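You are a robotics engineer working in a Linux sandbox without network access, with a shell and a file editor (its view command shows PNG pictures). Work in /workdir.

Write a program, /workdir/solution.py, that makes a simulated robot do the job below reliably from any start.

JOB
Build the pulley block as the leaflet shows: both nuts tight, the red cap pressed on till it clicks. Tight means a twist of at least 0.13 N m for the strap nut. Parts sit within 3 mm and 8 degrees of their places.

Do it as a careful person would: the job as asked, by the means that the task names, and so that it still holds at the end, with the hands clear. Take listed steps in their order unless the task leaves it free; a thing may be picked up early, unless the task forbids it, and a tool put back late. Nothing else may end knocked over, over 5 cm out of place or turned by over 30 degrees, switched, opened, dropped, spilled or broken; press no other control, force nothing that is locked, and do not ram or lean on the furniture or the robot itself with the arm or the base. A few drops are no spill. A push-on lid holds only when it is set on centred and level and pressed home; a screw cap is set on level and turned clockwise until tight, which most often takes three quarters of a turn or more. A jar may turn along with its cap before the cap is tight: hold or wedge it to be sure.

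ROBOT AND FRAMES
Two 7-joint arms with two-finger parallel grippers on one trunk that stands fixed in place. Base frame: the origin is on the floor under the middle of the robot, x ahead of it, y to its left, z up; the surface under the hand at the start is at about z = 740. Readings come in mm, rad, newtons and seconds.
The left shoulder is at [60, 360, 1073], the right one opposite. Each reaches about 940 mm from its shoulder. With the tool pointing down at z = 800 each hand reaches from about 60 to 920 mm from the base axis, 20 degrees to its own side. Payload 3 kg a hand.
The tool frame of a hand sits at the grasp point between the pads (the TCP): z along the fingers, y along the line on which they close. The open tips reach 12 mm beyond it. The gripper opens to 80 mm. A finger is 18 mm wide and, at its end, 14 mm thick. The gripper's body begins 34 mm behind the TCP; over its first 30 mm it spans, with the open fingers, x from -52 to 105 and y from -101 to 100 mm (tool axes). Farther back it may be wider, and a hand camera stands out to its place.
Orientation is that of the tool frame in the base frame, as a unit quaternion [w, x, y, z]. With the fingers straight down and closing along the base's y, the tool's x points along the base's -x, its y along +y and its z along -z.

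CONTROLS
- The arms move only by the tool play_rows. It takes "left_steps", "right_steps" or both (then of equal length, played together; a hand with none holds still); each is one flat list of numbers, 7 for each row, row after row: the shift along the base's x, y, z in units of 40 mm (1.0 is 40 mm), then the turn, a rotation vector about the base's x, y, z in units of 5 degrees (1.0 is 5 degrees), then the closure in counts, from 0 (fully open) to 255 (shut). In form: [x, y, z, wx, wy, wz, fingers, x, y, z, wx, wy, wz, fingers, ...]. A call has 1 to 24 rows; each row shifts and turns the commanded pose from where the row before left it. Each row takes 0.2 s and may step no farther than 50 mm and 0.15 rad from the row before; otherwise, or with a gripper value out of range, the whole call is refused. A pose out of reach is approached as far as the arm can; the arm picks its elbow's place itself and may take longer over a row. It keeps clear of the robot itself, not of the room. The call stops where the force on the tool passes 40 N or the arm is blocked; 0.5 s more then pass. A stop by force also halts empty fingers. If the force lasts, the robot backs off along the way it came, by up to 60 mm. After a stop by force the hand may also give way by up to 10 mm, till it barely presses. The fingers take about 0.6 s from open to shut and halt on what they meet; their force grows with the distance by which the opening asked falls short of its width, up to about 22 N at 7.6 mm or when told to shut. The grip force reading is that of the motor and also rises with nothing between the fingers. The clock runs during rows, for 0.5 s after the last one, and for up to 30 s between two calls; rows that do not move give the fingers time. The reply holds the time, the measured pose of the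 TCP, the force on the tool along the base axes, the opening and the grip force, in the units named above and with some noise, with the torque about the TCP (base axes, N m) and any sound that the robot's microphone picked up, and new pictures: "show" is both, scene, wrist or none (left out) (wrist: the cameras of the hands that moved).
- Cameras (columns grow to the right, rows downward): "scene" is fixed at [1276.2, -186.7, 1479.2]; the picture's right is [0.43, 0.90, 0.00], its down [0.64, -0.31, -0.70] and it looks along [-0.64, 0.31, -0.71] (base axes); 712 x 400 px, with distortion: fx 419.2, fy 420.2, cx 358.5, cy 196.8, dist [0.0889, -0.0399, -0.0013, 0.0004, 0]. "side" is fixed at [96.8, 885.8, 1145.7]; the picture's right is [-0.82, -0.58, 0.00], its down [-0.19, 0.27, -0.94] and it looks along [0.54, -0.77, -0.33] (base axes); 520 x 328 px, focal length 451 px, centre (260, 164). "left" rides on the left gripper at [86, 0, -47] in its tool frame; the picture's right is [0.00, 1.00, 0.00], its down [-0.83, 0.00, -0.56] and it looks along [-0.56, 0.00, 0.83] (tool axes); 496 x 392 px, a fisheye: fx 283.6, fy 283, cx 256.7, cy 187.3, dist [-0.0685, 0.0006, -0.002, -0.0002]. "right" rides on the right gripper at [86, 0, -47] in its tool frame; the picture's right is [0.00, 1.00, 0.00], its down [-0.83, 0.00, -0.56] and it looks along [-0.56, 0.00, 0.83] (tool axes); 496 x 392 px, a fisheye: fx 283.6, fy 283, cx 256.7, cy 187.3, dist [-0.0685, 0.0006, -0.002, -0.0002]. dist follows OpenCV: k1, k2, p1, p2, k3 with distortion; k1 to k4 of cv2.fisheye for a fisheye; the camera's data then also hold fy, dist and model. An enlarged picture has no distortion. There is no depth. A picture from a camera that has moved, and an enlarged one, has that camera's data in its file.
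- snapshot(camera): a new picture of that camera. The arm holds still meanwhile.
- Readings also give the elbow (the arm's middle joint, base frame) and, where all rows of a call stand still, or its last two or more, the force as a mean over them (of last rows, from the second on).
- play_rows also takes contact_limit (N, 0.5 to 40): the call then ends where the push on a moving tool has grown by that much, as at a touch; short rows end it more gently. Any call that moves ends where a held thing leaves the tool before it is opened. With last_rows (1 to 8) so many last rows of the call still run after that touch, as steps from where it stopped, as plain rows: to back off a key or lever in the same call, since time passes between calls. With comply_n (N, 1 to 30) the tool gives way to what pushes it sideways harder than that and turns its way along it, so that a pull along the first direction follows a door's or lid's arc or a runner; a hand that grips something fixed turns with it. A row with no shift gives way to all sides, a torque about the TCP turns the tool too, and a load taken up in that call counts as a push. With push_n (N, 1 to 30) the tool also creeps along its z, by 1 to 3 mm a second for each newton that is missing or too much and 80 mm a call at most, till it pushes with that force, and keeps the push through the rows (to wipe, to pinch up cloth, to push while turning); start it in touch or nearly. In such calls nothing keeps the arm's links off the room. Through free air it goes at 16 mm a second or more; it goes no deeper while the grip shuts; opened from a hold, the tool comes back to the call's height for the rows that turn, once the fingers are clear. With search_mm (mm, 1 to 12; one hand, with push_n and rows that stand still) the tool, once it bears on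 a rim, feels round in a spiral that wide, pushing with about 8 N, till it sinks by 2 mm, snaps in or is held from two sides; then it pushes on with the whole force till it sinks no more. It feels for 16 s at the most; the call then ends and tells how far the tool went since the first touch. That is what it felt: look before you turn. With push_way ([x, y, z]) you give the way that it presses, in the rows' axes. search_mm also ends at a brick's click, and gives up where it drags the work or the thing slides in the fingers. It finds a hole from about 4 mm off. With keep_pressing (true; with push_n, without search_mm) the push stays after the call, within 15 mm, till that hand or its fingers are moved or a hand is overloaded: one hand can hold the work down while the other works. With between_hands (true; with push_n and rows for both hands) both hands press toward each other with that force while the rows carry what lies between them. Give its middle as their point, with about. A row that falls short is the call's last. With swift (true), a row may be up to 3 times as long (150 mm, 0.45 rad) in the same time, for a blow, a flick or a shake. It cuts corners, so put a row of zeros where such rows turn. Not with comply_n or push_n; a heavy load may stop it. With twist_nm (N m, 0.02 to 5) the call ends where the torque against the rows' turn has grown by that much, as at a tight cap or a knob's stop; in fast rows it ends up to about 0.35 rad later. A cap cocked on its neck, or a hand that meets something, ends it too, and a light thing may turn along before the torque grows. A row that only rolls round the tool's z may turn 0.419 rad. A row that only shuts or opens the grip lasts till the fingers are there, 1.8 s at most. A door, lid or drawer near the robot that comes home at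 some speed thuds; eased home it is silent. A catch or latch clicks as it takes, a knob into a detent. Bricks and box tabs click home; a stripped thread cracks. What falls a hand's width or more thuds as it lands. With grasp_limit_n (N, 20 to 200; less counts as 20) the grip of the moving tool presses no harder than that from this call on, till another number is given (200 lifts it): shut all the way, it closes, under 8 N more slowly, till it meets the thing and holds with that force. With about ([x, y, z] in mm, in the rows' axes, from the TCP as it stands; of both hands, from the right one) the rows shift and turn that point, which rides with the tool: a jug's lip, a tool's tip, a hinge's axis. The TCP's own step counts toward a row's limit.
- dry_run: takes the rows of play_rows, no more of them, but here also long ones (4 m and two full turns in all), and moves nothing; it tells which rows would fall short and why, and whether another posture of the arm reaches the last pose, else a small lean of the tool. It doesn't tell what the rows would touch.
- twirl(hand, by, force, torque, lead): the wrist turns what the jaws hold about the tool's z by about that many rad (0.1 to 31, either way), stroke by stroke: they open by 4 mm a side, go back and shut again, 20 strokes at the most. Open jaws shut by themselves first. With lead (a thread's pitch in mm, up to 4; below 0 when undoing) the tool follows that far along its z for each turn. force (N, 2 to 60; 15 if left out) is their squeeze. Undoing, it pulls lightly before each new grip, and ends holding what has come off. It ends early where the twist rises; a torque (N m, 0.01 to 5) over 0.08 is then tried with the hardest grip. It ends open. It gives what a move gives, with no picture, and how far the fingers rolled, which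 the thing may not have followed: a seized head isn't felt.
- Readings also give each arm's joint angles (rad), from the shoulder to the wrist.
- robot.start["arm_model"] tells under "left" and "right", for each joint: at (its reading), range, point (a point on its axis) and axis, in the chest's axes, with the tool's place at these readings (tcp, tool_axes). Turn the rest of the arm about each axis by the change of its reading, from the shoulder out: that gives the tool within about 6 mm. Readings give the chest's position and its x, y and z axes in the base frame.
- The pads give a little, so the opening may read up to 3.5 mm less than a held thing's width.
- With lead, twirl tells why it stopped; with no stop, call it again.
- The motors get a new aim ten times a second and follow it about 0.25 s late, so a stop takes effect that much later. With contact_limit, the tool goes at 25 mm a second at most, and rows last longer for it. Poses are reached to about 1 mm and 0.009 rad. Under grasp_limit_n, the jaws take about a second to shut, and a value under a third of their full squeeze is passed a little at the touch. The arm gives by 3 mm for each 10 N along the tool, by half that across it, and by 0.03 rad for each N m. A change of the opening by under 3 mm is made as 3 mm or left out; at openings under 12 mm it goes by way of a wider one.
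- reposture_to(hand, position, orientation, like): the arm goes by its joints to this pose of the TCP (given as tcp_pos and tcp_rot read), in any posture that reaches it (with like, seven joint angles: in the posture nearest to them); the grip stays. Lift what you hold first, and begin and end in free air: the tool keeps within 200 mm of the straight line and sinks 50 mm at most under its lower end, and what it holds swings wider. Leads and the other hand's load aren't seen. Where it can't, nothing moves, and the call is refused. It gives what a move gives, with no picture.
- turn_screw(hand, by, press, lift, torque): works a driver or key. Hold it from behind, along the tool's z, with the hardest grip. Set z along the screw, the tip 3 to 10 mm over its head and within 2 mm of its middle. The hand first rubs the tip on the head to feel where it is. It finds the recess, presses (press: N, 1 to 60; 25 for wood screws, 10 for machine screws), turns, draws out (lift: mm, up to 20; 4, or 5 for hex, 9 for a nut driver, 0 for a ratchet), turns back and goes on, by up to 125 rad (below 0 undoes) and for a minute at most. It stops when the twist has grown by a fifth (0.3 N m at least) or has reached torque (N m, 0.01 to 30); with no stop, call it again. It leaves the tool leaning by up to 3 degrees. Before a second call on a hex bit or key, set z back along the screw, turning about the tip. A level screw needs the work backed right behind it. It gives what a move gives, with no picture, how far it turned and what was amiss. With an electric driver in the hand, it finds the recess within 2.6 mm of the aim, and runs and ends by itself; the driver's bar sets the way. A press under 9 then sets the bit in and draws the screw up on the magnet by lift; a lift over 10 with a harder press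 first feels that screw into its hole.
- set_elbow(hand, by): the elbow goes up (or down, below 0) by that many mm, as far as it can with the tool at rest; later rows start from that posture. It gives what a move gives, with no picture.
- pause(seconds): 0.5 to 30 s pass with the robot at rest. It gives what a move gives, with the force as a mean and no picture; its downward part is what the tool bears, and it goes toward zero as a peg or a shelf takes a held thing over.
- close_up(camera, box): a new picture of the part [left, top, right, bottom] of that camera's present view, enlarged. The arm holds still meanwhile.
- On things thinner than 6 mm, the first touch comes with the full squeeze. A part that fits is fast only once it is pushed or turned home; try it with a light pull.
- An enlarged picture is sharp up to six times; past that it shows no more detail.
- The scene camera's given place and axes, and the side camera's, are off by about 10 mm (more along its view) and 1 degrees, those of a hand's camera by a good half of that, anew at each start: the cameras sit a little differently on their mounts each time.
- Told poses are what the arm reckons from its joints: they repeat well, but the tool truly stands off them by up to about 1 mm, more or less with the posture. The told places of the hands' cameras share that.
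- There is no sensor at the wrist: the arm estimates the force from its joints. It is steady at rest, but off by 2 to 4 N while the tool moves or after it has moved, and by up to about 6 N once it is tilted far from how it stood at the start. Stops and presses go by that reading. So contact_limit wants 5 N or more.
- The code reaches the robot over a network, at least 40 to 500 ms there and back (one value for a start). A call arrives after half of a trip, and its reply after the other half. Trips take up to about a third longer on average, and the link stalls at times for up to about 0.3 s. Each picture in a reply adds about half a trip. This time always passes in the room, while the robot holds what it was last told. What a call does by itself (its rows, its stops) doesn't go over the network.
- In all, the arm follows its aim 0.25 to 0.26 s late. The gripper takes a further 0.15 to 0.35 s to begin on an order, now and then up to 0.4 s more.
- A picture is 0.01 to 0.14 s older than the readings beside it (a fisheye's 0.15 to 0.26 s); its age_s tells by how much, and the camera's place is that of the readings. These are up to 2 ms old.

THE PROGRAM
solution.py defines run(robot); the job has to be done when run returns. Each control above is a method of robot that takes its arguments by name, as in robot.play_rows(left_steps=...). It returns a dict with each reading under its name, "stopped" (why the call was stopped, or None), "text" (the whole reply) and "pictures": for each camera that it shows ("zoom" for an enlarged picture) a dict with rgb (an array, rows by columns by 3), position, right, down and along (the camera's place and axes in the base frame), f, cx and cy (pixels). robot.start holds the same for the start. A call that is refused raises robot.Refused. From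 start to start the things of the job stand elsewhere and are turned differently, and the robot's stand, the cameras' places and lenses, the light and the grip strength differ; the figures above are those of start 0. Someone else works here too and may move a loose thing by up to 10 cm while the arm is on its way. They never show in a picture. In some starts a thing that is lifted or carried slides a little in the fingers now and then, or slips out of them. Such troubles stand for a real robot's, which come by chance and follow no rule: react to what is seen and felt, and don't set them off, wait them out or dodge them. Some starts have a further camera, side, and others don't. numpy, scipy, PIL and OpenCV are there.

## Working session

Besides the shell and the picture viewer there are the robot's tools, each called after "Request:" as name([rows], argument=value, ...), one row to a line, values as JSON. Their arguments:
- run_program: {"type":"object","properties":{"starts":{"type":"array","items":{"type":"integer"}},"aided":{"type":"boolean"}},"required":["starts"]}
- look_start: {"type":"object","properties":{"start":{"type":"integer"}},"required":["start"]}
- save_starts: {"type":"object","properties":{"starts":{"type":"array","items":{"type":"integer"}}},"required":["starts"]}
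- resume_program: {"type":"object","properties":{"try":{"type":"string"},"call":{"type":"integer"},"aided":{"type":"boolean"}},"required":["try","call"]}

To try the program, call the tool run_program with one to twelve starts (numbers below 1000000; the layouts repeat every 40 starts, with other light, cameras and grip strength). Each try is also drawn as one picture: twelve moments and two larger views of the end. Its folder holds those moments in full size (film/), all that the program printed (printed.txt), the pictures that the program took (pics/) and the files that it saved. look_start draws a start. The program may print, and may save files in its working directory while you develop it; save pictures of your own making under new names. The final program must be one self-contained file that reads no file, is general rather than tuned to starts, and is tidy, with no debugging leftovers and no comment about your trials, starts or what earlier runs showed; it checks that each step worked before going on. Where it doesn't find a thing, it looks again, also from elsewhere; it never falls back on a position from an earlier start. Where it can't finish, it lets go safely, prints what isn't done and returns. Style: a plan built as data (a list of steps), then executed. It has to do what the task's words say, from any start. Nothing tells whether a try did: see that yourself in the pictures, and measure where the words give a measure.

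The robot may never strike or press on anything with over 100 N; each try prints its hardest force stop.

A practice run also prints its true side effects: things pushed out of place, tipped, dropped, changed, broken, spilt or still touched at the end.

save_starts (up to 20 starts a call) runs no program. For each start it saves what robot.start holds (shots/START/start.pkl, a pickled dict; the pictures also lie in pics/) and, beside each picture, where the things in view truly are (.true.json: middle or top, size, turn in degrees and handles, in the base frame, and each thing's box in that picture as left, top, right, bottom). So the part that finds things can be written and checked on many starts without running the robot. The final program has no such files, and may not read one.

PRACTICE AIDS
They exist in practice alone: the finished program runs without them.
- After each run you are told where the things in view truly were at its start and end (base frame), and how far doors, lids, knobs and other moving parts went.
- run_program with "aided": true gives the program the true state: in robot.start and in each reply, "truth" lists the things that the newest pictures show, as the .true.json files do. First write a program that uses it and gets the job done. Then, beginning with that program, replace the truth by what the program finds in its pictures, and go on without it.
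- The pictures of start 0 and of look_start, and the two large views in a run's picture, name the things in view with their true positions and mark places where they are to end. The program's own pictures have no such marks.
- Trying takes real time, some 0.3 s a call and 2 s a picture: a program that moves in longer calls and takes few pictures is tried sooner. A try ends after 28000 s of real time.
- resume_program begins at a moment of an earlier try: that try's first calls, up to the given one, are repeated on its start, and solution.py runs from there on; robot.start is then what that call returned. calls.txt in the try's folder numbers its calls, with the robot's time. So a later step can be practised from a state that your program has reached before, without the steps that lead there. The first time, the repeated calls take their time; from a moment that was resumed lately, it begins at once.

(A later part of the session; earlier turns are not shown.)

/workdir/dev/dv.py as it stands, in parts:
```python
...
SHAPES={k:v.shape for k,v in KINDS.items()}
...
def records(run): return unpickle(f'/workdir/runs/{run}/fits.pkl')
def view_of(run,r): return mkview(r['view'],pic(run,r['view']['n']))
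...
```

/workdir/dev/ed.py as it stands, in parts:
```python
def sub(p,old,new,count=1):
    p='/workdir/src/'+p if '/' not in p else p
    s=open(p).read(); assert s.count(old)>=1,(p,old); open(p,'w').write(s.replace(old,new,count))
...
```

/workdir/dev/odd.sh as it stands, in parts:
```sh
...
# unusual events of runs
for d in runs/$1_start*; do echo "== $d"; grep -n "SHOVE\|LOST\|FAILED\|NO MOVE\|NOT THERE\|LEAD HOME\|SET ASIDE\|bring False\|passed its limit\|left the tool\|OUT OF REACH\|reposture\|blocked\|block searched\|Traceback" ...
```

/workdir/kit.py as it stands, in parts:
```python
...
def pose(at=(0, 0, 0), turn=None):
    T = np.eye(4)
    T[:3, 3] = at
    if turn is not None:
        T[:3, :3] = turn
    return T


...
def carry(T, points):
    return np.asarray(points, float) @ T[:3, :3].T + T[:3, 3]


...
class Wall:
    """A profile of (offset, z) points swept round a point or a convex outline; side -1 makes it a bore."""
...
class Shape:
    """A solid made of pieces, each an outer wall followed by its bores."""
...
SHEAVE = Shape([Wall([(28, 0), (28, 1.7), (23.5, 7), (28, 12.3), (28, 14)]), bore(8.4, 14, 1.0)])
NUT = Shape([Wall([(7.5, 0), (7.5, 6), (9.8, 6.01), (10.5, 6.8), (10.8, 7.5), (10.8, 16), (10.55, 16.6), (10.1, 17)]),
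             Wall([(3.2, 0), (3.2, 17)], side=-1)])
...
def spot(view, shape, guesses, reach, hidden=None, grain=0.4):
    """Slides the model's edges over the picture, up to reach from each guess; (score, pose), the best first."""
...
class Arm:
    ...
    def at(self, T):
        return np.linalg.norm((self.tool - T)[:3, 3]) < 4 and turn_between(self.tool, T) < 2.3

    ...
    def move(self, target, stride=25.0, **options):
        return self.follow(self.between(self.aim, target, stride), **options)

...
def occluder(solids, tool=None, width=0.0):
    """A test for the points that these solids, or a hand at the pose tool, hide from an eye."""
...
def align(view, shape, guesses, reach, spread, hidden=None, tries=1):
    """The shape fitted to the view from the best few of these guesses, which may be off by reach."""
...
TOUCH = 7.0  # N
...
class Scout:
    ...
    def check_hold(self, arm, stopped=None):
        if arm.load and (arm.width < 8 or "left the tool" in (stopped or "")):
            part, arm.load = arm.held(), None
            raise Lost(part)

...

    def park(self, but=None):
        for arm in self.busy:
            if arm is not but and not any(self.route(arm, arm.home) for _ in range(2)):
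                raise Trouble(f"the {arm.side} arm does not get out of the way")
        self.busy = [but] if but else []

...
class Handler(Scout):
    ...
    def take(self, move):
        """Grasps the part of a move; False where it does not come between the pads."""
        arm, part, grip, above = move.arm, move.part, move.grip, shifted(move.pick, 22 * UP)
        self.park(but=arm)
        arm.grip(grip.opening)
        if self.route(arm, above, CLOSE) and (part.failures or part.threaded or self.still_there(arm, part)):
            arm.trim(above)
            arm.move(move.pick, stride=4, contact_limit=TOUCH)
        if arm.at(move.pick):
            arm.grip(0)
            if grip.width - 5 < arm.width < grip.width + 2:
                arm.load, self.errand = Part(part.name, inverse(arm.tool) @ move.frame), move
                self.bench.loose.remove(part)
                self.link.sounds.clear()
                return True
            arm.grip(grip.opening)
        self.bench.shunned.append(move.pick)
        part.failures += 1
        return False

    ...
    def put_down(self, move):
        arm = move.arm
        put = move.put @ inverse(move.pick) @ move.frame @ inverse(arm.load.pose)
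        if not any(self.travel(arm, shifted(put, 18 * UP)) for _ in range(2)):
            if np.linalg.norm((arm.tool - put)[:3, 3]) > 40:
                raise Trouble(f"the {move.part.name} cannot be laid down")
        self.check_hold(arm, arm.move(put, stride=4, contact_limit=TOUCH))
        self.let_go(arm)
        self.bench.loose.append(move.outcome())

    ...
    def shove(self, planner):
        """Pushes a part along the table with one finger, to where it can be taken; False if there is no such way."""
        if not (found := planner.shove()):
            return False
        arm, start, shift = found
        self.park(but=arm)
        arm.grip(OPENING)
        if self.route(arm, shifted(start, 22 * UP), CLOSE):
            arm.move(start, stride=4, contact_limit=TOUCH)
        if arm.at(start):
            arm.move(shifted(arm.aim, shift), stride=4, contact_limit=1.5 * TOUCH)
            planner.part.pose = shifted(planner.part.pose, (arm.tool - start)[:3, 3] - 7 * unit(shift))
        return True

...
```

View /tmp/a.png

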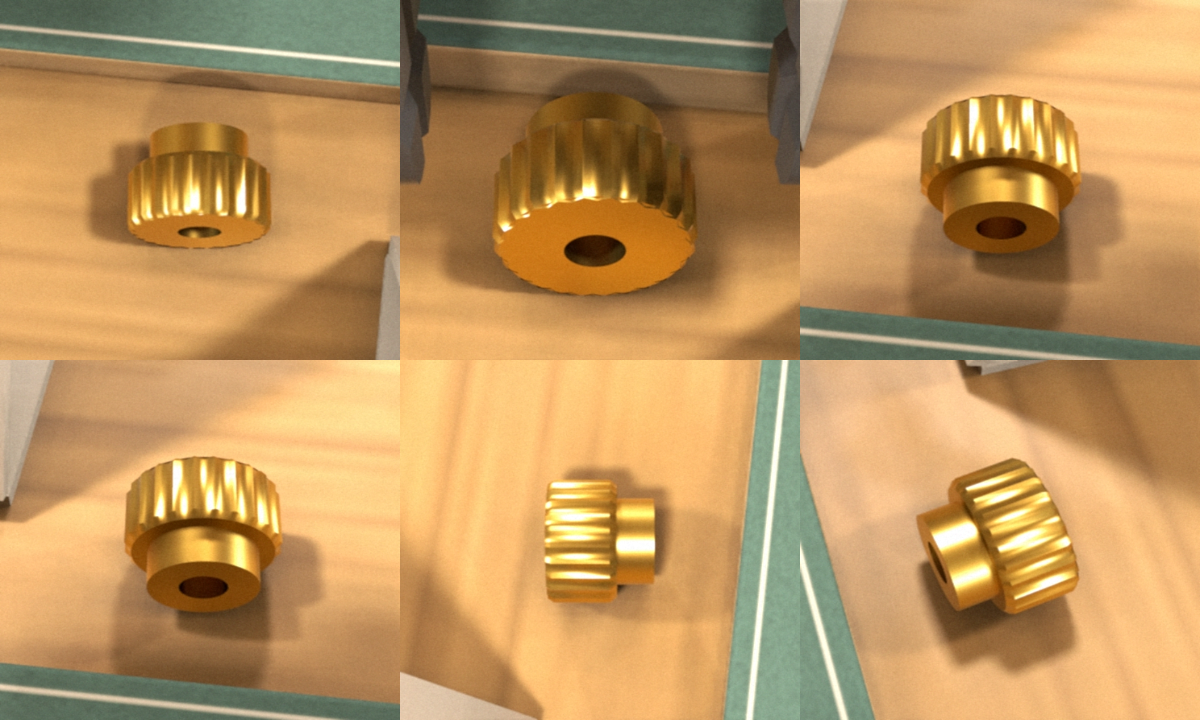

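```bash
cd /workdir && cat > /tmp/t.py <<'E'
import glob,re
for f in sorted(glob.glob('/workdir/runs/03[69]_*/trace.txt')):
    out=[];step=None;n=0;takes=0;leads=0
    for l in list(open(f))+['0 0 STEP end']:
        if 'STEP' in l:
            if step and (n>2 or takes>2): out.append(f'{step}: stops {n} takes {takes}')
            step=' '.join(l.split('STEP')[1].split('cpu')[0].split()); n=takes=0
        n+='changed by' in l; takes+='  take ' in l
    print(f.split('/')[3],out)
E
python3 /tmp/t.py; sed -n '268,300p' runs/039_start75/trace.txt | sed "s/{[^}]*}//; s/; the commanded.*//" | cut -c1-190; sed -n '/^ 392/,/STEP 12/p' runs/036_start59/trace.txt | sed "s/{[^}]*}//; s/the force on.*//" | cut -c1-190
```

```text
036_start57 []
036_start58 ['4 cheek: stops 4 takes 1', '11 sheave: stops 3 takes 1', '12 spacer: stops 0 takes 3']
036_start59 ['11 sheave: stops 10 takes 1', 'square real 7787: stops 0 takes 3']
036_start60 []
036_start61 ['19 cap: stops 1 takes 4']
036_start63 ['17 nut: stops 4 takes 4']
036_start64 []
036_start65 ['0 bush: stops 0 takes 4']
036_start67 ['17 nut: stops 2 takes 3']
036_start68 ['11 sheave: stops 5 takes 1', '17 nut: stops 1 takes 4']
036_start69 ['17 nut: stops 3 takes 3']
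036_start70 ['0 bush: stops 0 takes 3', 'square real 7226: stops 0 takes 3']
039_start62 []
039_start66 ['11 sheave: stops 10 takes 1']
039_start72 []
039_start73 []
039_start74 ['0 bush: stops 0 takes 3', '17 nut: stops 3 takes 1']
039_start75 ['0 bush: stops 0 takes 4']
039_start77 ['0 bush: stops 0 takes 3', '17 nut: stops 2 takes 3']
039_start78 []
039_start79 ['17 nut: stops 11 takes 7']
039_start90 ['11 sheave: stops 5 takes 2']
039_start92 ['16 nut: stops 1 takes 3']
039_start94 ['11 sheave: stops 3 takes 1', '19 cap: stops 0 takes 3']
 363  704.0      fit examine spacer pic 108 sup 0.79 d [-0.3 -0.5 0.9] rot [0.5 0.0 1.7]
 366  708.1      fit there spacer pic 109 sup 0.82 d [-0.9 -0.1 0.4] rot [0.4 -0.2 -0.6]
 369  712.9     play_rows l  tcp [837.6 299.3 763.2] F [0.1 0.7 0.1] w 26.7    
 370  714.2      shut to 17.3
 370  714.2   take spacer l (837 299 763 y-45 p0 r0)->(716 -6 818 y-75 p0 r0) drop 0 cost 0 sh 1.2 st 699 w 17.3 g 23 
 371  718.0     play_rows l  tcp [770.0 30.7 887.8] F [0.3 0.2 0.3] w 0.0 STOP:stopped in row 15 (left hand): the held thing left the tool
 371  718.0 LOST in check_hold [770 31 881]
 374  725.5 block searched; missing  cpu 199 [('spacer', '[736 -5 816]', '0.59 t90')]
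 376  739.4      fit examine spacer pic 111 sup 0.12 d [3.0 3.6 2.5] rot [0.4 0.2 -0.8]
 376  739.4      fit examine spacer pic 111 sup 0.28 d [-10.5 -6.7 3.2] rot [-14.3 71.8 19.0]
 376  739.4 LOST in examine [736 -5 816]
 379  748.3      seen spacer 0.77 [770 63 757] tilt 0 pic 112
 379  748.3 survey done; missing  cpu 200
 381  752.3      fit examine spacer pic 113 sup 0.74 d [-0.4 0.6 0.0] rot [0.5 -0.1 2.0]
 384  756.5      fit there spacer pic 114 sup 0.84 d [0.4 -0.1 0.5] rot [0.2 -0.1 -1.1]
 388  762.4     play_rows l  tcp [651.5 282.6 763.1] F [0.1 0.7 0.0] w 27.0    
 389  763.7      shut to 17.3
 389  763.7   take spacer l (651 282 763 y-45 p0 r0)->(716 -6 818 y-75 p0 r0) drop 0 cost 0 sh 1.2 st 519 w 17.3 g 23 
 391  767.6      fit load spacer pic 115 sup 0.91 d [0.7 -0.0 0.2] rot [26.2 6.7 0.0]
 392  767.6      fit pins PINS pic 116 sup 0.55 d [-0.5 -0.2 -0.6] rot [0.0 -0.0 6.2]
 392  767.6      base [715.6 -50.4 748.4] 90.0
 398  778.2     play_rows l  tcp [715.0 -6.1 818.0] F [0.8 1.2 0.0] w 17.3    
 398  778.2   bring True bottom 55.6 lat [-0.2 0.2]
 401  781.6      fit inspect spacer pic 117 sup 0.74 d [-0.5 0.5 1.9] rot [0.3 0.2 1.2]
 401  781.6   SEAT spacer [0.6 0.5 1.9] tilt 0.3 yaw 1.1
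 401  781.6 STEP 13 spacer cpu 202 real 2228
 403  786.2      fit examine spacer pic 118 sup 0.85 d [-0.7 -0.3 1.0] rot [0.0 0.1 -1.1]
 406  789.9      fit there spacer pic 119 sup 0.77 d [-0.6 -0.2 0.8] rot [-0.1 0.2 -1.1]
 410  795.8     play_rows l  tcp [769.6 62.3 763.7] F [0.3 0.3 0.2] w 27.3    
 411  797.1      shut to 17.3
 411  797.1   take spacer l (769 62 763 y15 p6 r0)->(715 -93 817 y-75 p6 r0) drop 0 cost 2 sh 1.2 st 674 w 17.3 g 23 
 413  801.4      fit load spacer pic 120 sup 0.86 d [-0.2 0.3 0.8] rot [26.1 7.0 0.1]
 414  801.4      fit pins PINS pic 121 sup 0.64 d [0.1 0.2 0.4] rot [-0.0 -0.0 5.9]
 392  766.8      fit load sheave pic 106 sup 0.70 d [-0.1 0.2 0.1] rot [26.1 7.0 -0.0]
 393  766.8      fit pins PINS pic 107 sup 0.57 d [-0.1 -0.2 -0.2] rot [0.1 -0.0 6.1]
 393  766.8      base [615.1 99.3 749.1] 90.2
 398  777.5     play_rows l  tcp [614.9 98.5 818.2] F [-0.5 -0.7 0.1] w 53.8    
 398  777.5   bring True bottom 54.9 lat [-0.6 -0.4]
 401  780.9      fit inspect sheave pic 108 sup 0.82 d [-0.3 -0.3 1.0] rot [-0.1 -0.1 0.0]
 401  780.9   SEAT sheave [-0.3 0.3 1.0] tilt 0.2 yaw 0.0
 401  780.9 STEP 12 spacer cpu 151 real 2501
```

```bash
cd /workdir && cat > /tmp/t.py <<'E'
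from dv import *
import os,collections
def nut(d): return Shape([Wall([(7.5, 0), (7.5, 6), (9.8+d, 6.01), (10.5+d, 6.8), (10.8+d, 7.5), (10.8+d, 16), (10.55+d, 16.6), (10.1+d, 17)]),Wall([(3.2, 0), (3.2, 17)], side=-1)])
M={d:nut(d) for d in (0,0.1,0.2,0.3)}
res=collections.defaultdict(list)
for run in sorted(r for r in os.listdir('runs') if r.startswith('039')):
  seen=set()
  for r in records(run):
    if r.get('shape')=='nut' and r['ctx'] in('inspect','load','examine') and r['support']>0.5 and r['view']['n'] not in seen:
        seen.add(r['view']['n'])
        v=view_of(run,r); hid=occluder([(SHAPES.get(n) or globals()[n],T) for n,T in r['hidden'][0]],*r['hidden'][1:])
        for d,s in M.items():
            fit=align(v,s,r['guesses'],r['reach'],r['spread'],hid,2)
            g=r['guesses'][len(r['guesses'])//2 if r['ctx']=='load' else 0]
            off=carry(fit.pose,s.middle)-carry(g,s.middle)
            if r['ctx']=='load': off=off@r['hidden'][1][:3,:3]
            res[r['ctx'],d].append([fit.support,*off])
for k in sorted(res): a=np.array(res[k]); print(k,len(a),np.median(a,0),a.std(0),a[:,3].max().round(1))
E
./py /tmp/t.py; grep -h -B1 "bring" runs/039_*/trace.txt | grep -A1 "changed by" | grep bring | awk '{print $6}' | sort -n | tr '\n' ' '; for s in 74 79; do awk '/STEP 17/,/twirl/' runs/039_start$s/trace.txt | grep "changed by\|bring" | tail -7 | sed "s/{[^}]*}//; s/STOP.*//"; done
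```

```text
('examine', 0) 57 [ 0.7  -0.36 -0.21  2.02] [0.06 1.25 1.3  0.84] 3.8
('examine', 0.1) 57 [ 0.71 -0.08 -0.32  1.29] [0.06 1.07 1.07 0.73] 2.7
('examine', 0.2) 57 [ 0.7   0.   -0.17  0.41] [0.06 0.94 0.92 0.7 ] 2.1
('examine', 0.3) 57 [ 0.67  0.16 -0.08 -0.53] [0.06 0.88 0.89 0.76] 1.2
('inspect', 0) 24 [ 0.67 -0.73 -0.08  2.29] [0.07 0.65 0.57 0.55] 3.3
('inspect', 0.1) 24 [ 0.67 -0.4  -0.03  1.55] [0.07 0.63 0.37 0.52] 2.6
('inspect', 0.2) 24 [ 0.67 -0.03  0.07  0.69] [0.07 0.61 0.4  0.51] 1.8
('inspect', 0.3) 24 [ 0.65  0.33  0.16 -0.03] [0.08 0.57 0.63 0.57] 1.1
('load', 0) 25 [ 0.7   0.55  0.1  -0.76] [0.06 0.6  0.37 1.06] 1.9
('load', 0.1) 25 [ 0.7   0.41  0.1  -0.65] [0.07 0.59 0.37 1.06] 2.1
('load', 0.2) 25 [ 0.69  0.3   0.11 -0.55] [0.07 0.58 0.37 1.05] 2.2
('load', 0.3) 25 [ 0.68  0.21  0.09 -0.44] [0.07 0.58 0.37 1.06] 2.3
55.4 55.6 55.8 55.9 56.1 87.0 87.2 87.2 87.3 87.3 87.3 87.4 87.5 87.5 87.5 87.6 87.6 87.6 87.6 87.7 87.7 87.8 87.8 87.9 87.9 88.0 88.0 88.1 88.2 88.2 88.2 88.3 88.3 88.3 88.3 88.3 88.7  492 1045.2     play_rows r  tcp [661.7 -44.1 861.0] F [0.0 -1.0 -0.9] w 20.8 
 497 1050.4     play_rows r  tcp [662.6 -43.3 862.0] F [-0.4 -0.1 -0.7] w 21.1 
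 499 1053.0     play_rows r  tcp [660.7 -44.7 855.2] F [1.0 -0.3 0.8] w 21.1 
 499 1053.0   bring True bottom 88.7 lat [-0.5 -1.2]
 515 1243.0     play_rows r  tcp [662.9 -93.9 862.0] F [-0.9 -0.5 0.2] w 20.9 
 520 1249.8     play_rows r  tcp [664.9 -93.8 861.8] F [-0.6 0.5 1.3] w 20.9 
 525 1256.4     play_rows r  tcp [662.7 -93.4 862.0] F [-1.8 0.0 1.3] w 20.9 
 530 1263.0     play_rows r  tcp [663.8 -93.7 861.6] F [-1.5 -1.3 1.7] w 20.9 
 533 1267.2     play_rows r  tcp [663.7 -94.6 861.6] F [-3.6 1.2 0.6] w 20.6 
 541 1279.6     play_rows r  tcp [661.7 -93.7 854.5] F [0.3 -1.2 1.7] w 19.7 
 541 1279.6   bring True bottom 87.8 lat [0.6 -0.1]
```

```bash
cd /workdir && cp -r src src_v28 && cat > /tmp/e.py <<'E'
from ed import *
sub('c_parts.py','(9.8, 6.01), (10.5, 6.8), (10.8, 7.5), (10.8, 16), (10.55, 16.6), (10.1, 17)','(10, 6.01), (10.7, 6.8), (11, 7.5), (11, 16), (10.75, 16.6), (10.3, 17)')
sub('j_scout.py','''    def park(self, but=None):''','''    def feel(self, arm, target):
        """Goes gently to a pose. The force is only an estimate, so a touch counts once it is felt twice in one spot."""
        for _ in range(4):
            before = arm.tool
            self.check_hold(arm, arm.move(target, stride=4, contact_limit=TOUCH))
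            if arm.at(target) or np.linalg.norm((arm.tool - before)[:3, 3]) < 1.5:
                break

    def park(self, but=None):''')
K='k_builder.py'
sub(K,'            arm.move(move.pick, stride=4, contact_limit=TOUCH)\n','            self.feel(arm, move.pick)\n')
sub(K,'        self.check_hold(arm, arm.move(put, stride=4, contact_limit=TOUCH))\n','        self.feel(arm, put)\n')
sub(K,'            arm.move(start, stride=4, contact_limit=TOUCH)\n','            self.feel(arm, start)\n')
E
./py /tmp/e.py && ./build.sh && awk 'length>120 {print FILENAME":"FNR": "$0}' src/*.py; timeout 550 ./py dev/mock.py 3 2>&1 | tail -3; cp kit.py solution.py; grep -n "open(\|import \|pickle" solution.py; sed -n '/def screw/,/def press/p' solution.py
```

```text
   take nut l (615 94 857 y-75 p0 r0)->(615 94 848 y-75 p0 r0) drop 0 cost 0 sh 1.0 st 528 True
TROUBLE 19 no cap is to be found
3 rows 1817 ['(540 520 1020 y0 p0 r0)', '(540 -520 1020 y0 p0 r0)']
6:import contextlib
7:import functools
8:import itertools
9:from collections import Counter
10:from dataclasses import dataclass, field, replace
12:import cv2
13:import numpy as np
14:from scipy.spatial import ConvexHull, KDTree
15:from scipy.spatial.transform import Rotation
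    def screw(self, arm):
        """Twirls the nut till the twist has risen in two calls running, which turns the block a little too."""
        arm.play([arm.aim] * 8, push_n=4)
        lowest = (self.bench.base + arm.tool - arm.held().pose)[2, 3] + last_step("nut").seat
        arm.load, risen = None, False
        for by in (6.3, 20, 20, 20, 20, 6.3, 6.3):
            reply = self.link.call("twirl", hand=arm.side, by=by, force=15, torque=TIGHT, lead=PITCH)
            arm.aim, arm.opening = arm.tool, arm.width
            before, risen = risen, "twist" in (reply["stopped"] or "")
            if tight := before and risen and abs(reply["fingers rolled"]) < 1.5:
                break
            if arm.tool[2, 3] < lowest - 1:
                arm.move(shifted(arm.aim, (lowest + 1 - arm.aim[2, 3]) * UP))
        self.measure_plates(arm)
        return tight

    def press(self, arm):
```

Request:
run_program(starts=[120,121,122,123,124,125,126,127,128,129,131,133])

```text
start 120: the program ran to its end; ended at 1325 s after 603 calls; force stops 0; side effects: none; picture: runs/040_start120/film.png
truly, at the start (base frame, mm): bronze bush middle [556.0, 257.0, 756.0], turned 112.0 degrees; white sheave middle [597.0, 464.0, 753.0], turned -74.0 degrees; black spacer middle [617.0, 342.0, 756.0], turned -172.0 degrees; black spacer middle [611.0, 391.0, 756.0], turned 176.0 degrees; teak cheek middle [610.0, -168.0, 760.0], turned -90.0 degrees; bronze bush middle [850.0, 266.0, 756.0], turned 56.0 degrees; white sheave middle [749.0, 485.0, 747.0], turned -83.0 degrees; small becket eye middle [622.0, 129.0, 755.0], turned -174.0 degrees; large head eye middle [602.0, 64.0, 755.0], turned -168.0 degrees; teak cheek middle [715.0, -168.0, 760.0],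 turned -90.0 degrees; bronze bush middle [626.0, 260.0, 756.0], turned -99.0 degrees; white sheave middle [735.0, 376.0, 756.0], turned -105.0 degrees; black spacer middle [698.0, 475.0, 748.0], turned -3.0 degrees; black spacer middle [775.0, 303.0, 756.0], turned 47.0 degrees; teak cheek middle [820.0, -168.0, 760.0], turned -90.0 degrees; steel strap middle [825.0, 100.0, 759.0], turned -90.0 degrees
truly, at the end (base frame, mm): bronze bush middle [714.0, 99.0, 767.0], turned 113.0 degrees; white sheave middle [713.0, 99.0, 789.0], turned -59.0 degrees; black spacer middle [714.0, 143.0, 767.0], turned 174.0 degrees; black spacer middle [714.0, 55.0, 767.0], turned 143.0 degrees; teak cheek middle [714.0, 99.0, 778.0], turned -90.0 degrees; bronze bush middle [714.0, 99.0, 811.0], turned 35.0 degrees; white sheave middle [714.0, 99.0, 811.0], turned -42.0 degrees; small becket eye middle [714.0, 158.0, 789.0], turned 91.0 degrees; large head eye middle [714.0, 34.0, 789.0], turned -89.0 degrees; teak cheek middle [714.0, 100.0, 800.0], turned -90.0 degrees; bronze bush middle [714.0, 99.0, 789.0], turned -101.0 degrees; white sheave middle [714.0, 99.0, 767.0], turned -121.0 degrees; black spacer middle [715.0, 56.0, 811.0], turned 50.0 degrees; black spacer middle [715.0, 144.0, 811.0], turned 15.0 degrees; teak cheek middle [714.0, 100.0, 822.0], turned -91.0 degrees; steel strap middle [714.0, 100.0, 828.0], turned -91.0 degrees
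The pulley block is built.

start 121: the program ran to its end; ended at 1405 s after 659 calls; force stops 0; side effects: none; picture: runs/040_start121/film.png
truly, at the start (base frame, mm): bronze bush middle [512.0, 60.0, 756.0], turned -79.0 degrees; white sheave middle [645.0, 222.0, 756.0], turned 72.0 degrees; black spacer middle [774.0, 201.0, 756.0], turned -30.0 degrees; black spacer middle [730.0, 260.0, 756.0], turned 28.0 degrees; teak cheek middle [560.0, -318.0, 760.0], turned -90.0 degrees; bronze bush middle [614.0, 122.0, 756.0], turned 26.0 degrees; white sheave middle [683.0, 370.0, 747.0], turned 74.0 degrees; small becket eye middle [818.0, -171.0, 755.0], turned 115.0 degrees; large head eye middle [569.0, -165.0, 755.0], turned 107.0 degrees; teak cheek middle [665.0, -318.0, 760.0], turned -90.0 degrees; bronze bush middle [526.0, 118.0, 756.0], turned -89.0 degrees; white sheave middle [529.0, 350.0, 747.0], turned 180.0 degrees; black spacer middle [751.0, 323.0, 747.0], turned 93.0 degrees; black spacer middle [526.0, 248.0, 756.0], turned 150.0 degrees; teak cheek middle [770.0, -318.0, 760.0], turned -90.0 degrees; steel strap middle [775.0, -50.0, 759.0], turned -90.0 degrees
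truly, at the end (base frame, mm): bronze bush middle [666.0, -48.0, 789.0], turned -99.0 degrees; white sheave middle [666.0, -48.0, 811.0], turned 53.0 degrees; black spacer middle [661.0, -92.0, 767.0], turned -57.0 degrees; black spacer middle [670.0, -4.0, 811.0], turned 7.0 degrees; teak cheek middle [666.0, -48.0, 778.0], turned -95.0 degrees; bronze bush middle [666.0, -48.0, 811.0], turned 4.0 degrees; white sheave middle [666.0, -48.0, 767.0], turned 39.0 degrees; small becket eye middle [671.0, 11.0, 789.0], turned 85.0 degrees; large head eye middle [660.0, -113.0, 789.0], turned -95.0 degrees; teak cheek middle [665.0, -48.0, 800.0], turned -95.0 degrees; bronze bush middle [666.0, -48.0, 767.0], turned -107.0 degrees; white sheave middle [666.0, -48.0, 789.0], turned 146.0 degrees; black spacer middle [662.0, -92.0, 811.0], turned 88.0 degrees; black spacer middle [669.0, -4.0, 767.0], turned 131.0 degrees; teak cheek middle [666.0, -48.0, 822.0], turned -95.0 degrees; steel strap middle [666.0, -48.0, 828.0], turned -95.0 degrees
Stopped: the cap could not be fitted.
Not done: press the cap.

start 122: the program ran to its end; ended at 1191 s after 639 calls; force stops 0; side effects: none; picture: runs/040_start122/film.png
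truly, at the start (base frame, mm): bronze bush middle [473.0, 42.0, 756.0], turned -54.0 degrees; white sheave middle [667.0, 393.0, 747.0], turned -36.0 degrees; black spacer middle [555.0, 300.0, 756.0], turned 98.0 degrees; black spacer middle [512.0, 311.0, 756.0], turned -88.0 degrees; teak cheek middle [510.0, -268.0, 760.0], turned -90.0 degrees; bronze bush middle [763.0, 168.0, 756.0], turned -93.0 degrees; white sheave middle [596.0, 228.0, 756.0], turned 84.0 degrees; small becket eye middle [492.0, -10.0, 755.0], turned -145.0 degrees; large head eye middle [493.0, -80.0, 755.0], turned 21.0 degrees; teak cheek middle [615.0, -268.0, 760.0], turned -90.0 degrees; bronze bush middle [466.0, 110.0, 756.0], turned 127.0 degrees; white sheave middle [733.0, 260.0, 756.0], turned 82.0 degrees; black spacer middle [502.0, 235.0, 756.0], turned -92.0 degrees; black spacer middle [671.0, 294.0, 756.0], turned -128.0 degrees; teak cheek middle [720.0, -268.0, 760.0], turned -90.0 degrees; steel strap middle [725.0, 0.0, 759.0], turned -90.0 degrees
truly, at the end (base frame, mm): bronze bush middle [615.0, 0.0, 767.0], turned -73.0 degrees; white sheave middle [615.0, 1.0, 811.0], turned -56.0 degrees; black spacer middle [616.0, 44.0, 811.0], turned 69.0 degrees; black spacer middle [615.0, -44.0, 767.0], turned -117.0 degrees; teak cheek middle [615.0, 0.0, 778.0], turned -90.0 degrees; bronze bush middle [615.0, 0.0, 811.0], turned -143.0 degrees; white sheave middle [615.0, 0.0, 789.0], turned 86.0 degrees; small becket eye middle [615.0, 60.0, 789.0], turned 90.0 degrees; large head eye middle [615.0, -65.0, 789.0], turned -89.0 degrees; teak cheek middle [615.0, 0.0, 800.0], turned -90.0 degrees; bronze bush middle [615.0, 0.0, 789.0], turned 125.0 degrees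; white sheave middle [615.0, 1.0, 767.0], turned 68.0 degrees; black spacer middle [615.0, 43.0, 767.0], turned -107.0 degrees; black spacer middle [671.0, 294.0, 756.0], turned -128.0 degrees; teak cheek middle [720.0, -268.0, 760.0], turned -90.0 degrees; steel strap middle [675.0, -135.0, 751.0], turned -105.0 degrees
Stopped: the spacer could not be fitted.
Not done: thread the spacer.
Not done: thread the cheek.
Not done: thread the strap.
Not done: screw the nut.
Not done: screw the nut.
Not done: thread the washer.
Not done: press the cap.

start 123: the program ran to its end; ended at 1306 s after 547 calls; force stops 0; side effects: none; picture: runs/040_start123/film.png
truly, at the start (base frame, mm): bronze bush middle [465.0, 67.0, 756.0], turned 30.0 degrees; white sheave middle [518.0, 416.0, 753.0], turned -49.0 degrees; black spacer middle [639.0, 428.0, 748.0], turned 3.0 degrees; black spacer middle [467.0, 263.0, 756.0], turned 0.0 degrees; teak cheek middle [510.0, -218.0, 760.0], turned -90.0 degrees; bronze bush middle [589.0, 174.0, 756.0], turned -117.0 degrees; white sheave middle [472.0, 328.0, 756.0], turned -104.0 degrees; small becket eye middle [514.0, 72.0, 755.0], turned 139.0 degrees; large head eye middle [554.0, -89.0, 756.0], turned -105.0 degrees; teak cheek middle [615.0, -218.0, 760.0], turned -90.0 degrees; bronze bush middle [644.0, 205.0, 756.0], turned -100.0 degrees; white sheave middle [615.0, 466.0, 747.0], turned -176.0 degrees; black spacer middle [568.0, 264.0, 756.0], turned 175.0 degrees; black spacer middle [753.0, 332.0, 756.0], turned 63.0 degrees; teak cheek middle [720.0, -218.0, 760.0], turned -90.0 degrees; steel strap middle [725.0, 50.0, 759.0], turned -90.0 degrees
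truly, at the end (base frame, mm): bronze bush middle [615.0, 50.0, 789.0], turned 55.0 degrees; white sheave middle [615.0, 50.0, 811.0], turned -35.0 degrees; black spacer middle [615.0, 6.0, 811.0], turned -53.0 degrees; black spacer middle [615.0, 94.0, 767.0], turned -13.0 degrees; teak cheek middle [615.0, 50.0, 778.0], turned -90.0 degrees; bronze bush middle [615.0, 50.0, 811.0], turned -163.0 degrees; white sheave middle [615.0, 49.0, 789.0], turned -135.0 degrees; small becket eye middle [614.0, 109.0, 789.0], turned 91.0 degrees; large head eye middle [615.0, -15.0, 789.0], turned -90.0 degrees; teak cheek middle [615.0, 50.0, 800.0], turned -90.0 degrees; bronze bush middle [615.0, 50.0, 767.0], turned -111.0 degrees; white sheave middle [615.0, 50.0, 767.0], turned 140.0 degrees; black spacer middle [615.0, 94.0, 811.0], turned 160.0 degrees; black spacer middle [615.0, 6.0, 767.0], turned 36.0 degrees; teak cheek middle [615.0, 50.0, 822.0], turned -90.0 degrees; steel strap middle [615.0, 50.0, 828.0], turned -90.0 degrees
The pulley block is built.

start 124: the program ran to its end; ended at 1355 s after 561 calls; force stops 1, the hardest at 40 N; side effects: none; picture: runs/040_start124/film.png
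truly, at the start (base frame, mm): bronze bush middle [579.0, 67.0, 756.0], turned 155.0 degrees; white sheave middle [578.0, 287.0, 756.0], turned -113.0 degrees; black spacer middle [780.0, 238.0, 756.0], turned -110.0 degrees; black spacer middle [697.0, 349.0, 756.0], turned 1.0 degrees; teak cheek middle [610.0, -268.0, 760.0], turned -90.0 degrees; bronze bush middle [651.0, 178.0, 756.0], turned -25.0 degrees; white sheave middle [671.0, 240.0, 756.0], turned -62.0 degrees; small becket eye middle [633.0, 44.0, 755.0], turned -136.0 degrees; large head eye middle [705.0, -162.0, 755.0], turned -172.0 degrees; teak cheek middle [715.0, -268.0, 760.0], turned -90.0 degrees; bronze bush middle [750.0, 149.0, 756.0], turned 150.0 degrees; white sheave middle [848.0, 367.0, 752.0], turned -135.0 degrees; black spacer middle [819.0, 262.0, 756.0], turned 90.0 degrees; black spacer middle [647.0, 412.0, 747.0], turned 130.0 degrees; teak cheek middle [820.0, -268.0, 760.0], turned -90.0 degrees; steel strap middle [825.0, 0.0, 759.0], turned -90.0 degrees
truly, at the end (base frame, mm): bronze bush middle [716.0, -1.0, 767.0], turned 155.0 degrees; white sheave middle [715.0, -1.0, 789.0], turned -129.0 degrees; black spacer middle [716.0, 42.0, 811.0], turned -126.0 degrees; black spacer middle [716.0, 42.0, 767.0], turned -30.0 degrees; teak cheek middle [716.0, -2.0, 778.0], turned -90.0 degrees; bronze bush middle [716.0, -1.0, 811.0], turned 16.0 degrees; white sheave middle [716.0, -1.0, 767.0], turned -78.0 degrees; small becket eye middle [716.0, 59.0, 789.0], turned 90.0 degrees; large head eye middle [715.0, -66.0, 789.0], turned -90.0 degrees; teak cheek middle [716.0, -1.0, 800.0], turned -90.0 degrees; bronze bush middle [716.0, -1.0, 789.0], turned 124.0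 degrees; white sheave middle [716.0, -1.0, 811.0], turned -106.0 degrees; black spacer middle [715.0, -45.0, 811.0], turned 60.0 degrees; black spacer middle [715.0, -46.0, 767.0], turned 99.0 degrees; teak cheek middle [716.0, -1.0, 822.0], turned -90.0 degrees; steel strap middle [716.0, -1.0, 828.0], turned 90.0 degrees
The pulley block is built.

start 125: the program ran to its end; ended at 1372 s after 569 calls; force stops 0; side effects: none; picture: runs/040_start125/film.png
truly, at the start (base frame, mm): bronze bush middle [407.0, 88.0, 756.0], turned -105.0 degrees; white sheave middle [440.0, 424.0, 756.0], turned -84.0 degrees; black spacer middle [685.0, 299.0, 756.0], turned 33.0 degrees; black spacer middle [690.0, 498.0, 747.0], turned -176.0 degrees; teak cheek middle [460.0, -168.0, 760.0], turned -90.0 degrees; bronze bush middle [418.0, 28.0, 756.0], turned -46.0 degrees; white sheave middle [587.0, 292.0, 756.0], turned 29.0 degrees; small becket eye middle [431.0, 136.0, 755.0], turned -180.0 degrees; large head eye middle [484.0, 57.0, 755.0], turned 27.0 degrees; teak cheek middle [565.0, -168.0, 760.0], turned -90.0 degrees; bronze bush middle [440.0, 196.0, 756.0], turned -69.0 degrees; white sheave middle [665.0, 390.0, 756.0], turned -90.0 degrees; black spacer middle [559.0, 447.0, 756.0], turned -98.0 degrees; black spacer middle [592.0, 411.0, 756.0], turned -76.0 degrees; teak cheek middle [670.0, -168.0, 760.0], turned -90.0 degrees; steel strap middle [675.0, 100.0, 759.0], turned -90.0 degrees
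truly, at the end (base frame, mm): bronze bush middle [566.0, 100.0, 789.0], turned -102.0 degrees; white sheave middle [566.0, 100.0, 789.0], turned -128.0 degrees; black spacer middle [565.0, 144.0, 811.0], turned 3.0 degrees; black spacer middle [566.0, 56.0, 811.0], turned 128.0 degrees; teak cheek middle [566.0, 100.0, 800.0], turned -89.0 degrees; bronze bush middle [565.0, 100.0, 767.0], turned -34.0 degrees; white sheave middle [565.0, 100.0, 811.0], turned 0.0 degrees; small becket eye middle [565.0, 159.0, 789.0], turned 91.0 degrees; large head eye middle [566.0, 35.0, 789.0], turned -90.0 degrees; teak cheek middle [565.0, 100.0, 778.0], turned -90.0 degrees; bronze bush middle [565.0, 100.0, 811.0], turned -67.0 degrees; white sheave middle [565.0, 99.0, 767.0], turned -120.0 degrees; black spacer middle [566.0, 143.0, 767.0], turned -143.0 degrees; black spacer middle [566.0, 56.0, 767.0], turned -96.0 degrees; teak cheek middle [566.0, 100.0, 822.0], turned -90.0 degrees; steel strap middle [565.0, 100.0, 828.0], turned -90.0 degrees
The pulley block is built.

start 126: the program ran to its end; ended at 1383 s after 624 calls; force stops 0; side effects: none; picture: runs/040_start126/film.png
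truly, at the start (base frame, mm): bronze bush middle [559.0, 56.0, 756.0], turned 172.0 degrees; white sheave middle [761.0, 314.0, 756.0], turned -66.0 degrees; black spacer middle [786.0, 384.0, 756.0], turned 53.0 degrees; black spacer middle [850.0, 238.0, 756.0], turned -174.0 degrees; teak cheek middle [610.0, -218.0, 760.0], turned -90.0 degrees; bronze bush middle [541.0, 268.0, 747.0], turned -90.0 degrees; white sheave middle [724.0, 403.0, 755.0], turned -108.0 degrees; small becket eye middle [614.0, -53.0, 755.0], turned -99.0 degrees; large head eye middle [624.0, 34.0, 755.0], turned 124.0 degrees; teak cheek middle [715.0, -218.0, 760.0], turned -90.0 degrees; bronze bush middle [866.0, 273.0, 756.0], turned 31.0 degrees; white sheave middle [684.0, 296.0, 756.0], turned -90.0 degrees; black spacer middle [598.0, 448.0, 747.0], turned 96.0 degrees; black spacer middle [745.0, 238.0, 756.0], turned -124.0 degrees; teak cheek middle [820.0, -218.0, 760.0], turned -90.0 degrees; steel strap middle [825.0, 50.0, 759.0], turned -90.0 degrees
truly, at the end (base frame, mm): bronze bush middle [714.0, 49.0, 767.0], turned 172.0 degrees; white sheave middle [714.0, 49.0, 767.0], turned -94.0 degrees; black spacer middle [714.0, 93.0, 767.0], turned 35.0 degrees; black spacer middle [714.0, 93.0, 811.0], turned 141.0 degrees; teak cheek middle [714.0, 49.0, 778.0], turned -90.0 degrees; bronze bush middle [714.0, 49.0, 811.0], turned 114.0 degrees; white sheave middle [714.0, 50.0, 811.0], turned -93.0 degrees; small becket eye middle [714.0, 109.0, 789.0], turned 90.0 degrees; large head eye middle [714.0, -15.0, 789.0], turned -90.0 degrees; teak cheek middle [714.0, 50.0, 800.0], turned -90.0 degrees; bronze bush middle [714.0, 50.0, 789.0], turned -36.0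 degrees; white sheave middle [714.0, 50.0, 789.0], turned -120.0 degrees; black spacer middle [714.0, 6.0, 767.0], turned 49.0 degrees; black spacer middle [714.0, 6.0, 811.0], turned -154.0 degrees; teak cheek middle [714.0, 50.0, 822.0], turned -90.0 degrees; steel strap middle [714.0, 50.0, 828.0], turned -90.0 degrees
The pulley block is built.

start 127: the program ran to its end; ended at 1404 s after 554 calls; force stops 0; side effects: none; picture: runs/040_start127/film.png
truly, at the start (base frame, mm): bronze bush middle [583.0, 251.0, 756.0], turned 171.0 degrees; white sheave middle [770.0, 515.0, 747.0], turned -140.0 degrees; black spacer middle [791.0, 328.0, 756.0], turned 109.0 degrees; black spacer middle [839.0, 333.0, 756.0], turned 158.0 degrees; teak cheek middle [610.0, -168.0, 760.0], turned -90.0 degrees; bronze bush middle [653.0, 254.0, 756.0], turned 84.0 degrees; white sheave middle [753.0, 394.0, 756.0], turned -176.0 degrees; small becket eye middle [612.0, 156.0, 755.0], turned 118.0 degrees; large head eye middle [607.0, 68.0, 755.0], turned -130.0 degrees; teak cheek middle [715.0, -168.0, 760.0], turned -90.0 degrees; bronze bush middle [558.0, 7.0, 756.0], turned -17.0 degrees; white sheave middle [847.0, 390.0, 756.0], turned -94.0 degrees; black spacer middle [576.0, 504.0, 747.0], turned -147.0 degrees; black spacer middle [647.0, 331.0, 756.0], turned 148.0 degrees; teak cheek middle [820.0, -168.0, 760.0], turned -90.0 degrees; steel strap middle [825.0, 100.0, 759.0], turned -90.0 degrees
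truly, at the end (base frame, mm): bronze bush middle [716.0, 100.0, 767.0], turned 170.0 degrees; white sheave middle [715.0, 100.0, 767.0], turned -172.0 degrees; black spacer middle [715.0, 56.0, 767.0], turned 82.0 degrees; black spacer middle [717.0, 144.0, 811.0], turned 127.0 degrees; teak cheek middle [716.0, 100.0, 778.0], turned -90.0 degrees; bronze bush middle [716.0, 100.0, 789.0], turned 82.0 degrees; white sheave middle [716.0, 100.0, 789.0], turned 167.0 degrees; small becket eye middle [716.0, 160.0, 789.0], turned 90.0 degrees; large head eye middle [716.0, 35.0, 789.0], turned -89.0 degrees; teak cheek middle [716.0, 100.0, 800.0], turned -90.0 degrees; bronze bush middle [716.0, 100.0, 811.0], turned 6.0 degrees; white sheave middle [717.0, 100.0, 811.0], turned -110.0 degrees; black spacer middle [716.0, 144.0, 767.0], turned -175.0 degrees; black spacer middle [716.0, 56.0, 811.0], turned 119.0 degrees; teak cheek middle [716.0, 100.0, 822.0], turned -90.0 degrees; steel strap middle [716.0, 100.0, 828.0], turned 89.0 degrees
The pulley block is built.

start 128: the program ran to its end; ended at 1279 s after 571 calls; force stops 0; side effects: none; picture: runs/040_start128/film.png
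truly, at the start (base frame, mm): bronze bush middle [480.0, 139.0, 756.0], turned -122.0 degrees; white sheave middle [544.0, 322.0, 756.0], turned 148.0 degrees; black spacer middle [633.0, 315.0, 756.0], turned -29.0 degrees; black spacer middle [494.0, 260.0, 756.0], turned 90.0 degrees; teak cheek middle [510.0, -218.0, 760.0], turned -90.0 degrees; bronze bush middle [472.0, -18.0, 756.0], turned 168.0 degrees; white sheave middle [469.0, 460.0, 747.0], turned 19.0 degrees; small becket eye middle [487.0, 40.0, 755.0], turned 28.0 degrees; large head eye middle [657.0, -53.0, 755.0], turned -164.0 degrees; teak cheek middle [615.0, -218.0, 760.0], turned -90.0 degrees; bronze bush middle [548.0, 166.0, 756.0], turned -123.0 degrees; white sheave middle [672.0, 426.0, 752.0], turned -63.0 degrees; black spacer middle [612.0, 234.0, 756.0], turned -173.0 degrees; black spacer middle [752.0, 448.0, 747.0], turned -79.0 degrees; teak cheek middle [720.0, -218.0, 760.0], turned -90.0 degrees; steel strap middle [725.0, 50.0, 759.0], turned -90.0 degrees
truly, at the end (base frame, mm): bronze bush middle [616.0, 50.0, 789.0], turned -123.0 degrees; white sheave middle [616.0, 50.0, 789.0], turned 118.0 degrees; black spacer middle [616.0, 7.0, 767.0], turned -56.0 degrees; black spacer middle [615.0, 94.0, 767.0], turned 64.0 degrees; teak cheek middle [616.0, 50.0, 778.0], turned -89.0 degrees; bronze bush middle [616.0, 50.0, 767.0], turned 22.0 degrees; white sheave middle [616.0, 50.0, 767.0], turned -26.0 degrees; small becket eye middle [616.0, 110.0, 789.0], turned 90.0 degrees; large head eye middle [615.0, -15.0, 789.0], turned -92.0 degrees; teak cheek middle [616.0, 51.0, 800.0], turned -90.0 degrees; bronze bush middle [616.0, 50.0, 811.0], turned -168.0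 degrees; white sheave middle [615.0, 50.0, 811.0], turned -48.0 degrees; black spacer middle [616.0, 6.0, 811.0], turned 127.0 degrees; black spacer middle [616.0, 94.0, 811.0], turned -87.0 degrees; teak cheek middle [616.0, 50.0, 822.0], turned -90.0 degrees; steel strap middle [616.0, 50.0, 828.0], turned -90.0 degrees
The pulley block is built.

start 129: the program ran to its end; ended at 1698 s after 678 calls; force stops 0; side effects: none; picture: runs/040_start129/film.png
truly, at the start (base frame, mm): bronze bush middle [569.0, 100.0, 756.0], turned 77.0 degrees; white sheave middle [582.0, 343.0, 756.0], turned 26.0 degrees; black spacer middle [611.0, 281.0, 756.0], turned -154.0 degrees; black spacer middle [708.0, 333.0, 756.0], turned -23.0 degrees; teak cheek middle [560.0, -268.0, 760.0], turned -90.0 degrees; bronze bush middle [661.0, 154.0, 756.0], turned -36.0 degrees; white sheave middle [545.0, 221.0, 756.0], turned -55.0 degrees; small becket eye middle [819.0, -164.0, 755.0], turned -102.0 degrees; large head eye middle [695.0, -119.0, 755.0], turned -116.0 degrees; teak cheek middle [665.0, -268.0, 760.0], turned -90.0 degrees; bronze bush middle [640.0, 96.0, 756.0], turned -123.0 degrees; white sheave middle [772.0, 353.0, 756.0], turned -146.0 degrees; black spacer middle [676.0, 408.0, 747.0], turned -117.0 degrees; black spacer middle [757.0, 228.0, 756.0], turned 11.0 degrees; teak cheek middle [770.0, -268.0, 760.0], turned -90.0 degrees; steel strap middle [775.0, 0.0, 759.0], turned -90.0 degrees
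truly, at the end (base frame, mm): bronze bush middle [664.0, 1.0, 789.0], turned 62.0 degrees; white sheave middle [664.0, 0.0, 789.0], turned -3.0 degrees; black spacer middle [664.0, -43.0, 811.0], turned -169.0 degrees; black spacer middle [664.0, 44.0, 811.0], turned -52.0 degrees; teak cheek middle [664.0, 1.0, 778.0], turned -90.0 degrees; bronze bush middle [664.0, 0.0, 767.0], turned -50.0 degrees; white sheave middle [664.0, 0.0, 767.0], turned -71.0 degrees; small becket eye middle [665.0, 60.0, 789.0], turned 89.0 degrees; large head eye middle [664.0, -64.0, 789.0], turned -90.0 degrees; teak cheek middle [664.0, 0.0, 800.0], turned -90.0 degrees; bronze bush middle [664.0, 1.0, 811.0], turned -168.0 degrees; white sheave middle [664.0, 1.0, 811.0], turned -130.0 degrees; black spacer middle [664.0, -43.0, 767.0], turned -137.0 degrees; black spacer middle [665.0, 45.0, 767.0], turned -3.0 degrees; teak cheek middle [664.0, 1.0, 822.0], turned -90.0 degrees; steel strap middle [664.0, 1.0, 828.0], turned -90.0 degrees
The pulley block is built.

start 131: the program ran to its end; ended at 1870 s after 587 calls; force stops 0; side effects: none; picture: runs/040_start131/film.png
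truly, at the start (base frame, mm): bronze bush middle [737.0, 201.0, 756.0], turned 6.0 degrees; white sheave middle [665.0, 390.0, 756.0], turned -90.0 degrees; black spacer middle [621.0, 334.0, 756.0], turned 87.0 degrees; black spacer middle [775.0, 291.0, 756.0], turned 119.0 degrees; teak cheek middle [660.0, -168.0, 760.0], turned -90.0 degrees; bronze bush middle [648.0, 247.0, 756.0], turned -54.0 degrees; white sheave middle [737.0, 497.0, 747.0], turned -70.0 degrees; small becket eye middle [699.0, -68.0, 755.0], turned 162.0 degrees; large head eye middle [642.0, 91.0, 755.0], turned 90.0 degrees; teak cheek middle [765.0, -168.0, 760.0], turned -90.0 degrees; bronze bush middle [887.0, 203.0, 756.0], turned 95.0 degrees; white sheave middle [771.0, 364.0, 756.0], turned -46.0 degrees; black spacer middle [839.0, 420.0, 756.0], turned 72.0 degrees; black spacer middle [845.0, 475.0, 747.0], turned -14.0 degrees; teak cheek middle [870.0, -168.0, 760.0], turned -90.0 degrees; steel strap middle [875.0, 100.0, 759.0], turned -90.0 degrees
truly, at the end (base frame, mm): bronze bush middle [765.0, 99.0, 789.0], turned -25.0 degrees; white sheave middle [764.0, 99.0, 789.0], turned -113.0 degrees; black spacer middle [766.0, 143.0, 767.0], turned 73.0 degrees; black spacer middle [765.0, 143.0, 811.0], turned 13.0 degrees; teak cheek middle [765.0, 99.0, 778.0], turned -91.0 degrees; bronze bush middle [764.0, 99.0, 767.0], turned -57.0 degrees; white sheave middle [765.0, 99.0, 811.0], turned -87.0 degrees; small becket eye middle [765.0, 158.0, 789.0], turned 90.0 degrees; large head eye middle [765.0, 34.0, 789.0], turned -89.0 degrees; teak cheek middle [765.0, 99.0, 800.0], turned -90.0 degrees; bronze bush middle [765.0, 99.0, 811.0], turned 32.0 degrees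; white sheave middle [764.0, 100.0, 767.0], turned -64.0 degrees; black spacer middle [765.0, 55.0, 767.0], turned 42.0 degrees; black spacer middle [765.0, 56.0, 811.0], turned 0.0 degrees; teak cheek middle [765.0, 99.0, 822.0], turned -90.0 degrees; steel strap middle [765.0, 100.0, 828.0], turned -91.0 degrees
The pulley block is built.

start 133: the program ran to its end; ended at 1407 s after 554 calls; force stops 0; side effects: none; picture: runs/040_start133/film.png
truly, at the start (base frame, mm): bronze bush middle [731.0, 142.0, 756.0], turned -4.0 degrees; white sheave middle [625.0, 302.0, 756.0], turned -109.0 degrees; black spacer middle [803.0, 286.0, 756.0], turned 53.0 degrees; black spacer middle [734.0, 347.0, 756.0], turned -169.0 degrees; teak cheek middle [610.0, -218.0, 760.0], turned -90.0 degrees; bronze bush middle [559.0, 91.0, 756.0], turned 94.0 degrees; white sheave middle [722.0, 422.0, 752.0], turned -143.0 degrees; small becket eye middle [581.0, -105.0, 755.0], turned 136.0 degrees; large head eye middle [652.0, -87.0, 756.0], turned 93.0 degrees; teak cheek middle [715.0, -218.0, 760.0], turned -90.0 degrees; bronze bush middle [641.0, 193.0, 756.0], turned -80.0 degrees; white sheave middle [826.0, 467.0, 747.0], turned -100.0 degrees; black spacer middle [693.0, 297.0, 756.0], turned 147.0 degrees; black spacer middle [599.0, 238.0, 756.0], turned -26.0 degrees; teak cheek middle [820.0, -218.0, 760.0], turned -90.0 degrees; steel strap middle [825.0, 50.0, 759.0], turned -90.0 degrees
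truly, at the end (base frame, mm): bronze bush middle [716.0, 49.0, 811.0], turned 40.0 degrees; white sheave middle [715.0, 48.0, 767.0], turned -141.0 degrees; black spacer middle [717.0, 5.0, 767.0], turned 22.0 degrees; black spacer middle [716.0, 92.0, 767.0], turned 176.0 degrees; teak cheek middle [716.0, 49.0, 778.0], turned -90.0 degrees; bronze bush middle [716.0, 49.0, 767.0], turned 81.0 degrees; white sheave middle [716.0, 48.0, 811.0], turned -129.0 degrees; small becket eye middle [716.0, 108.0, 789.0], turned 90.0 degrees; large head eye middle [717.0, -16.0, 789.0], turned -89.0 degrees; teak cheek middle [716.0, 49.0, 800.0], turned -89.0 degrees; bronze bush middle [716.0, 49.0, 789.0], turned -96.0 degrees; white sheave middle [716.0, 49.0, 789.0], turned -143.0 degrees; black spacer middle [716.0, 94.0, 811.0], turned 115.0 degrees; black spacer middle [716.0, 6.0, 811.0], turned -116.0 degrees; teak cheek middle [716.0, 49.0, 822.0], turned -90.0 degrees; steel strap middle [716.0, 50.0, 828.0], turned -90.0 degrees
The pulley block is built.
```

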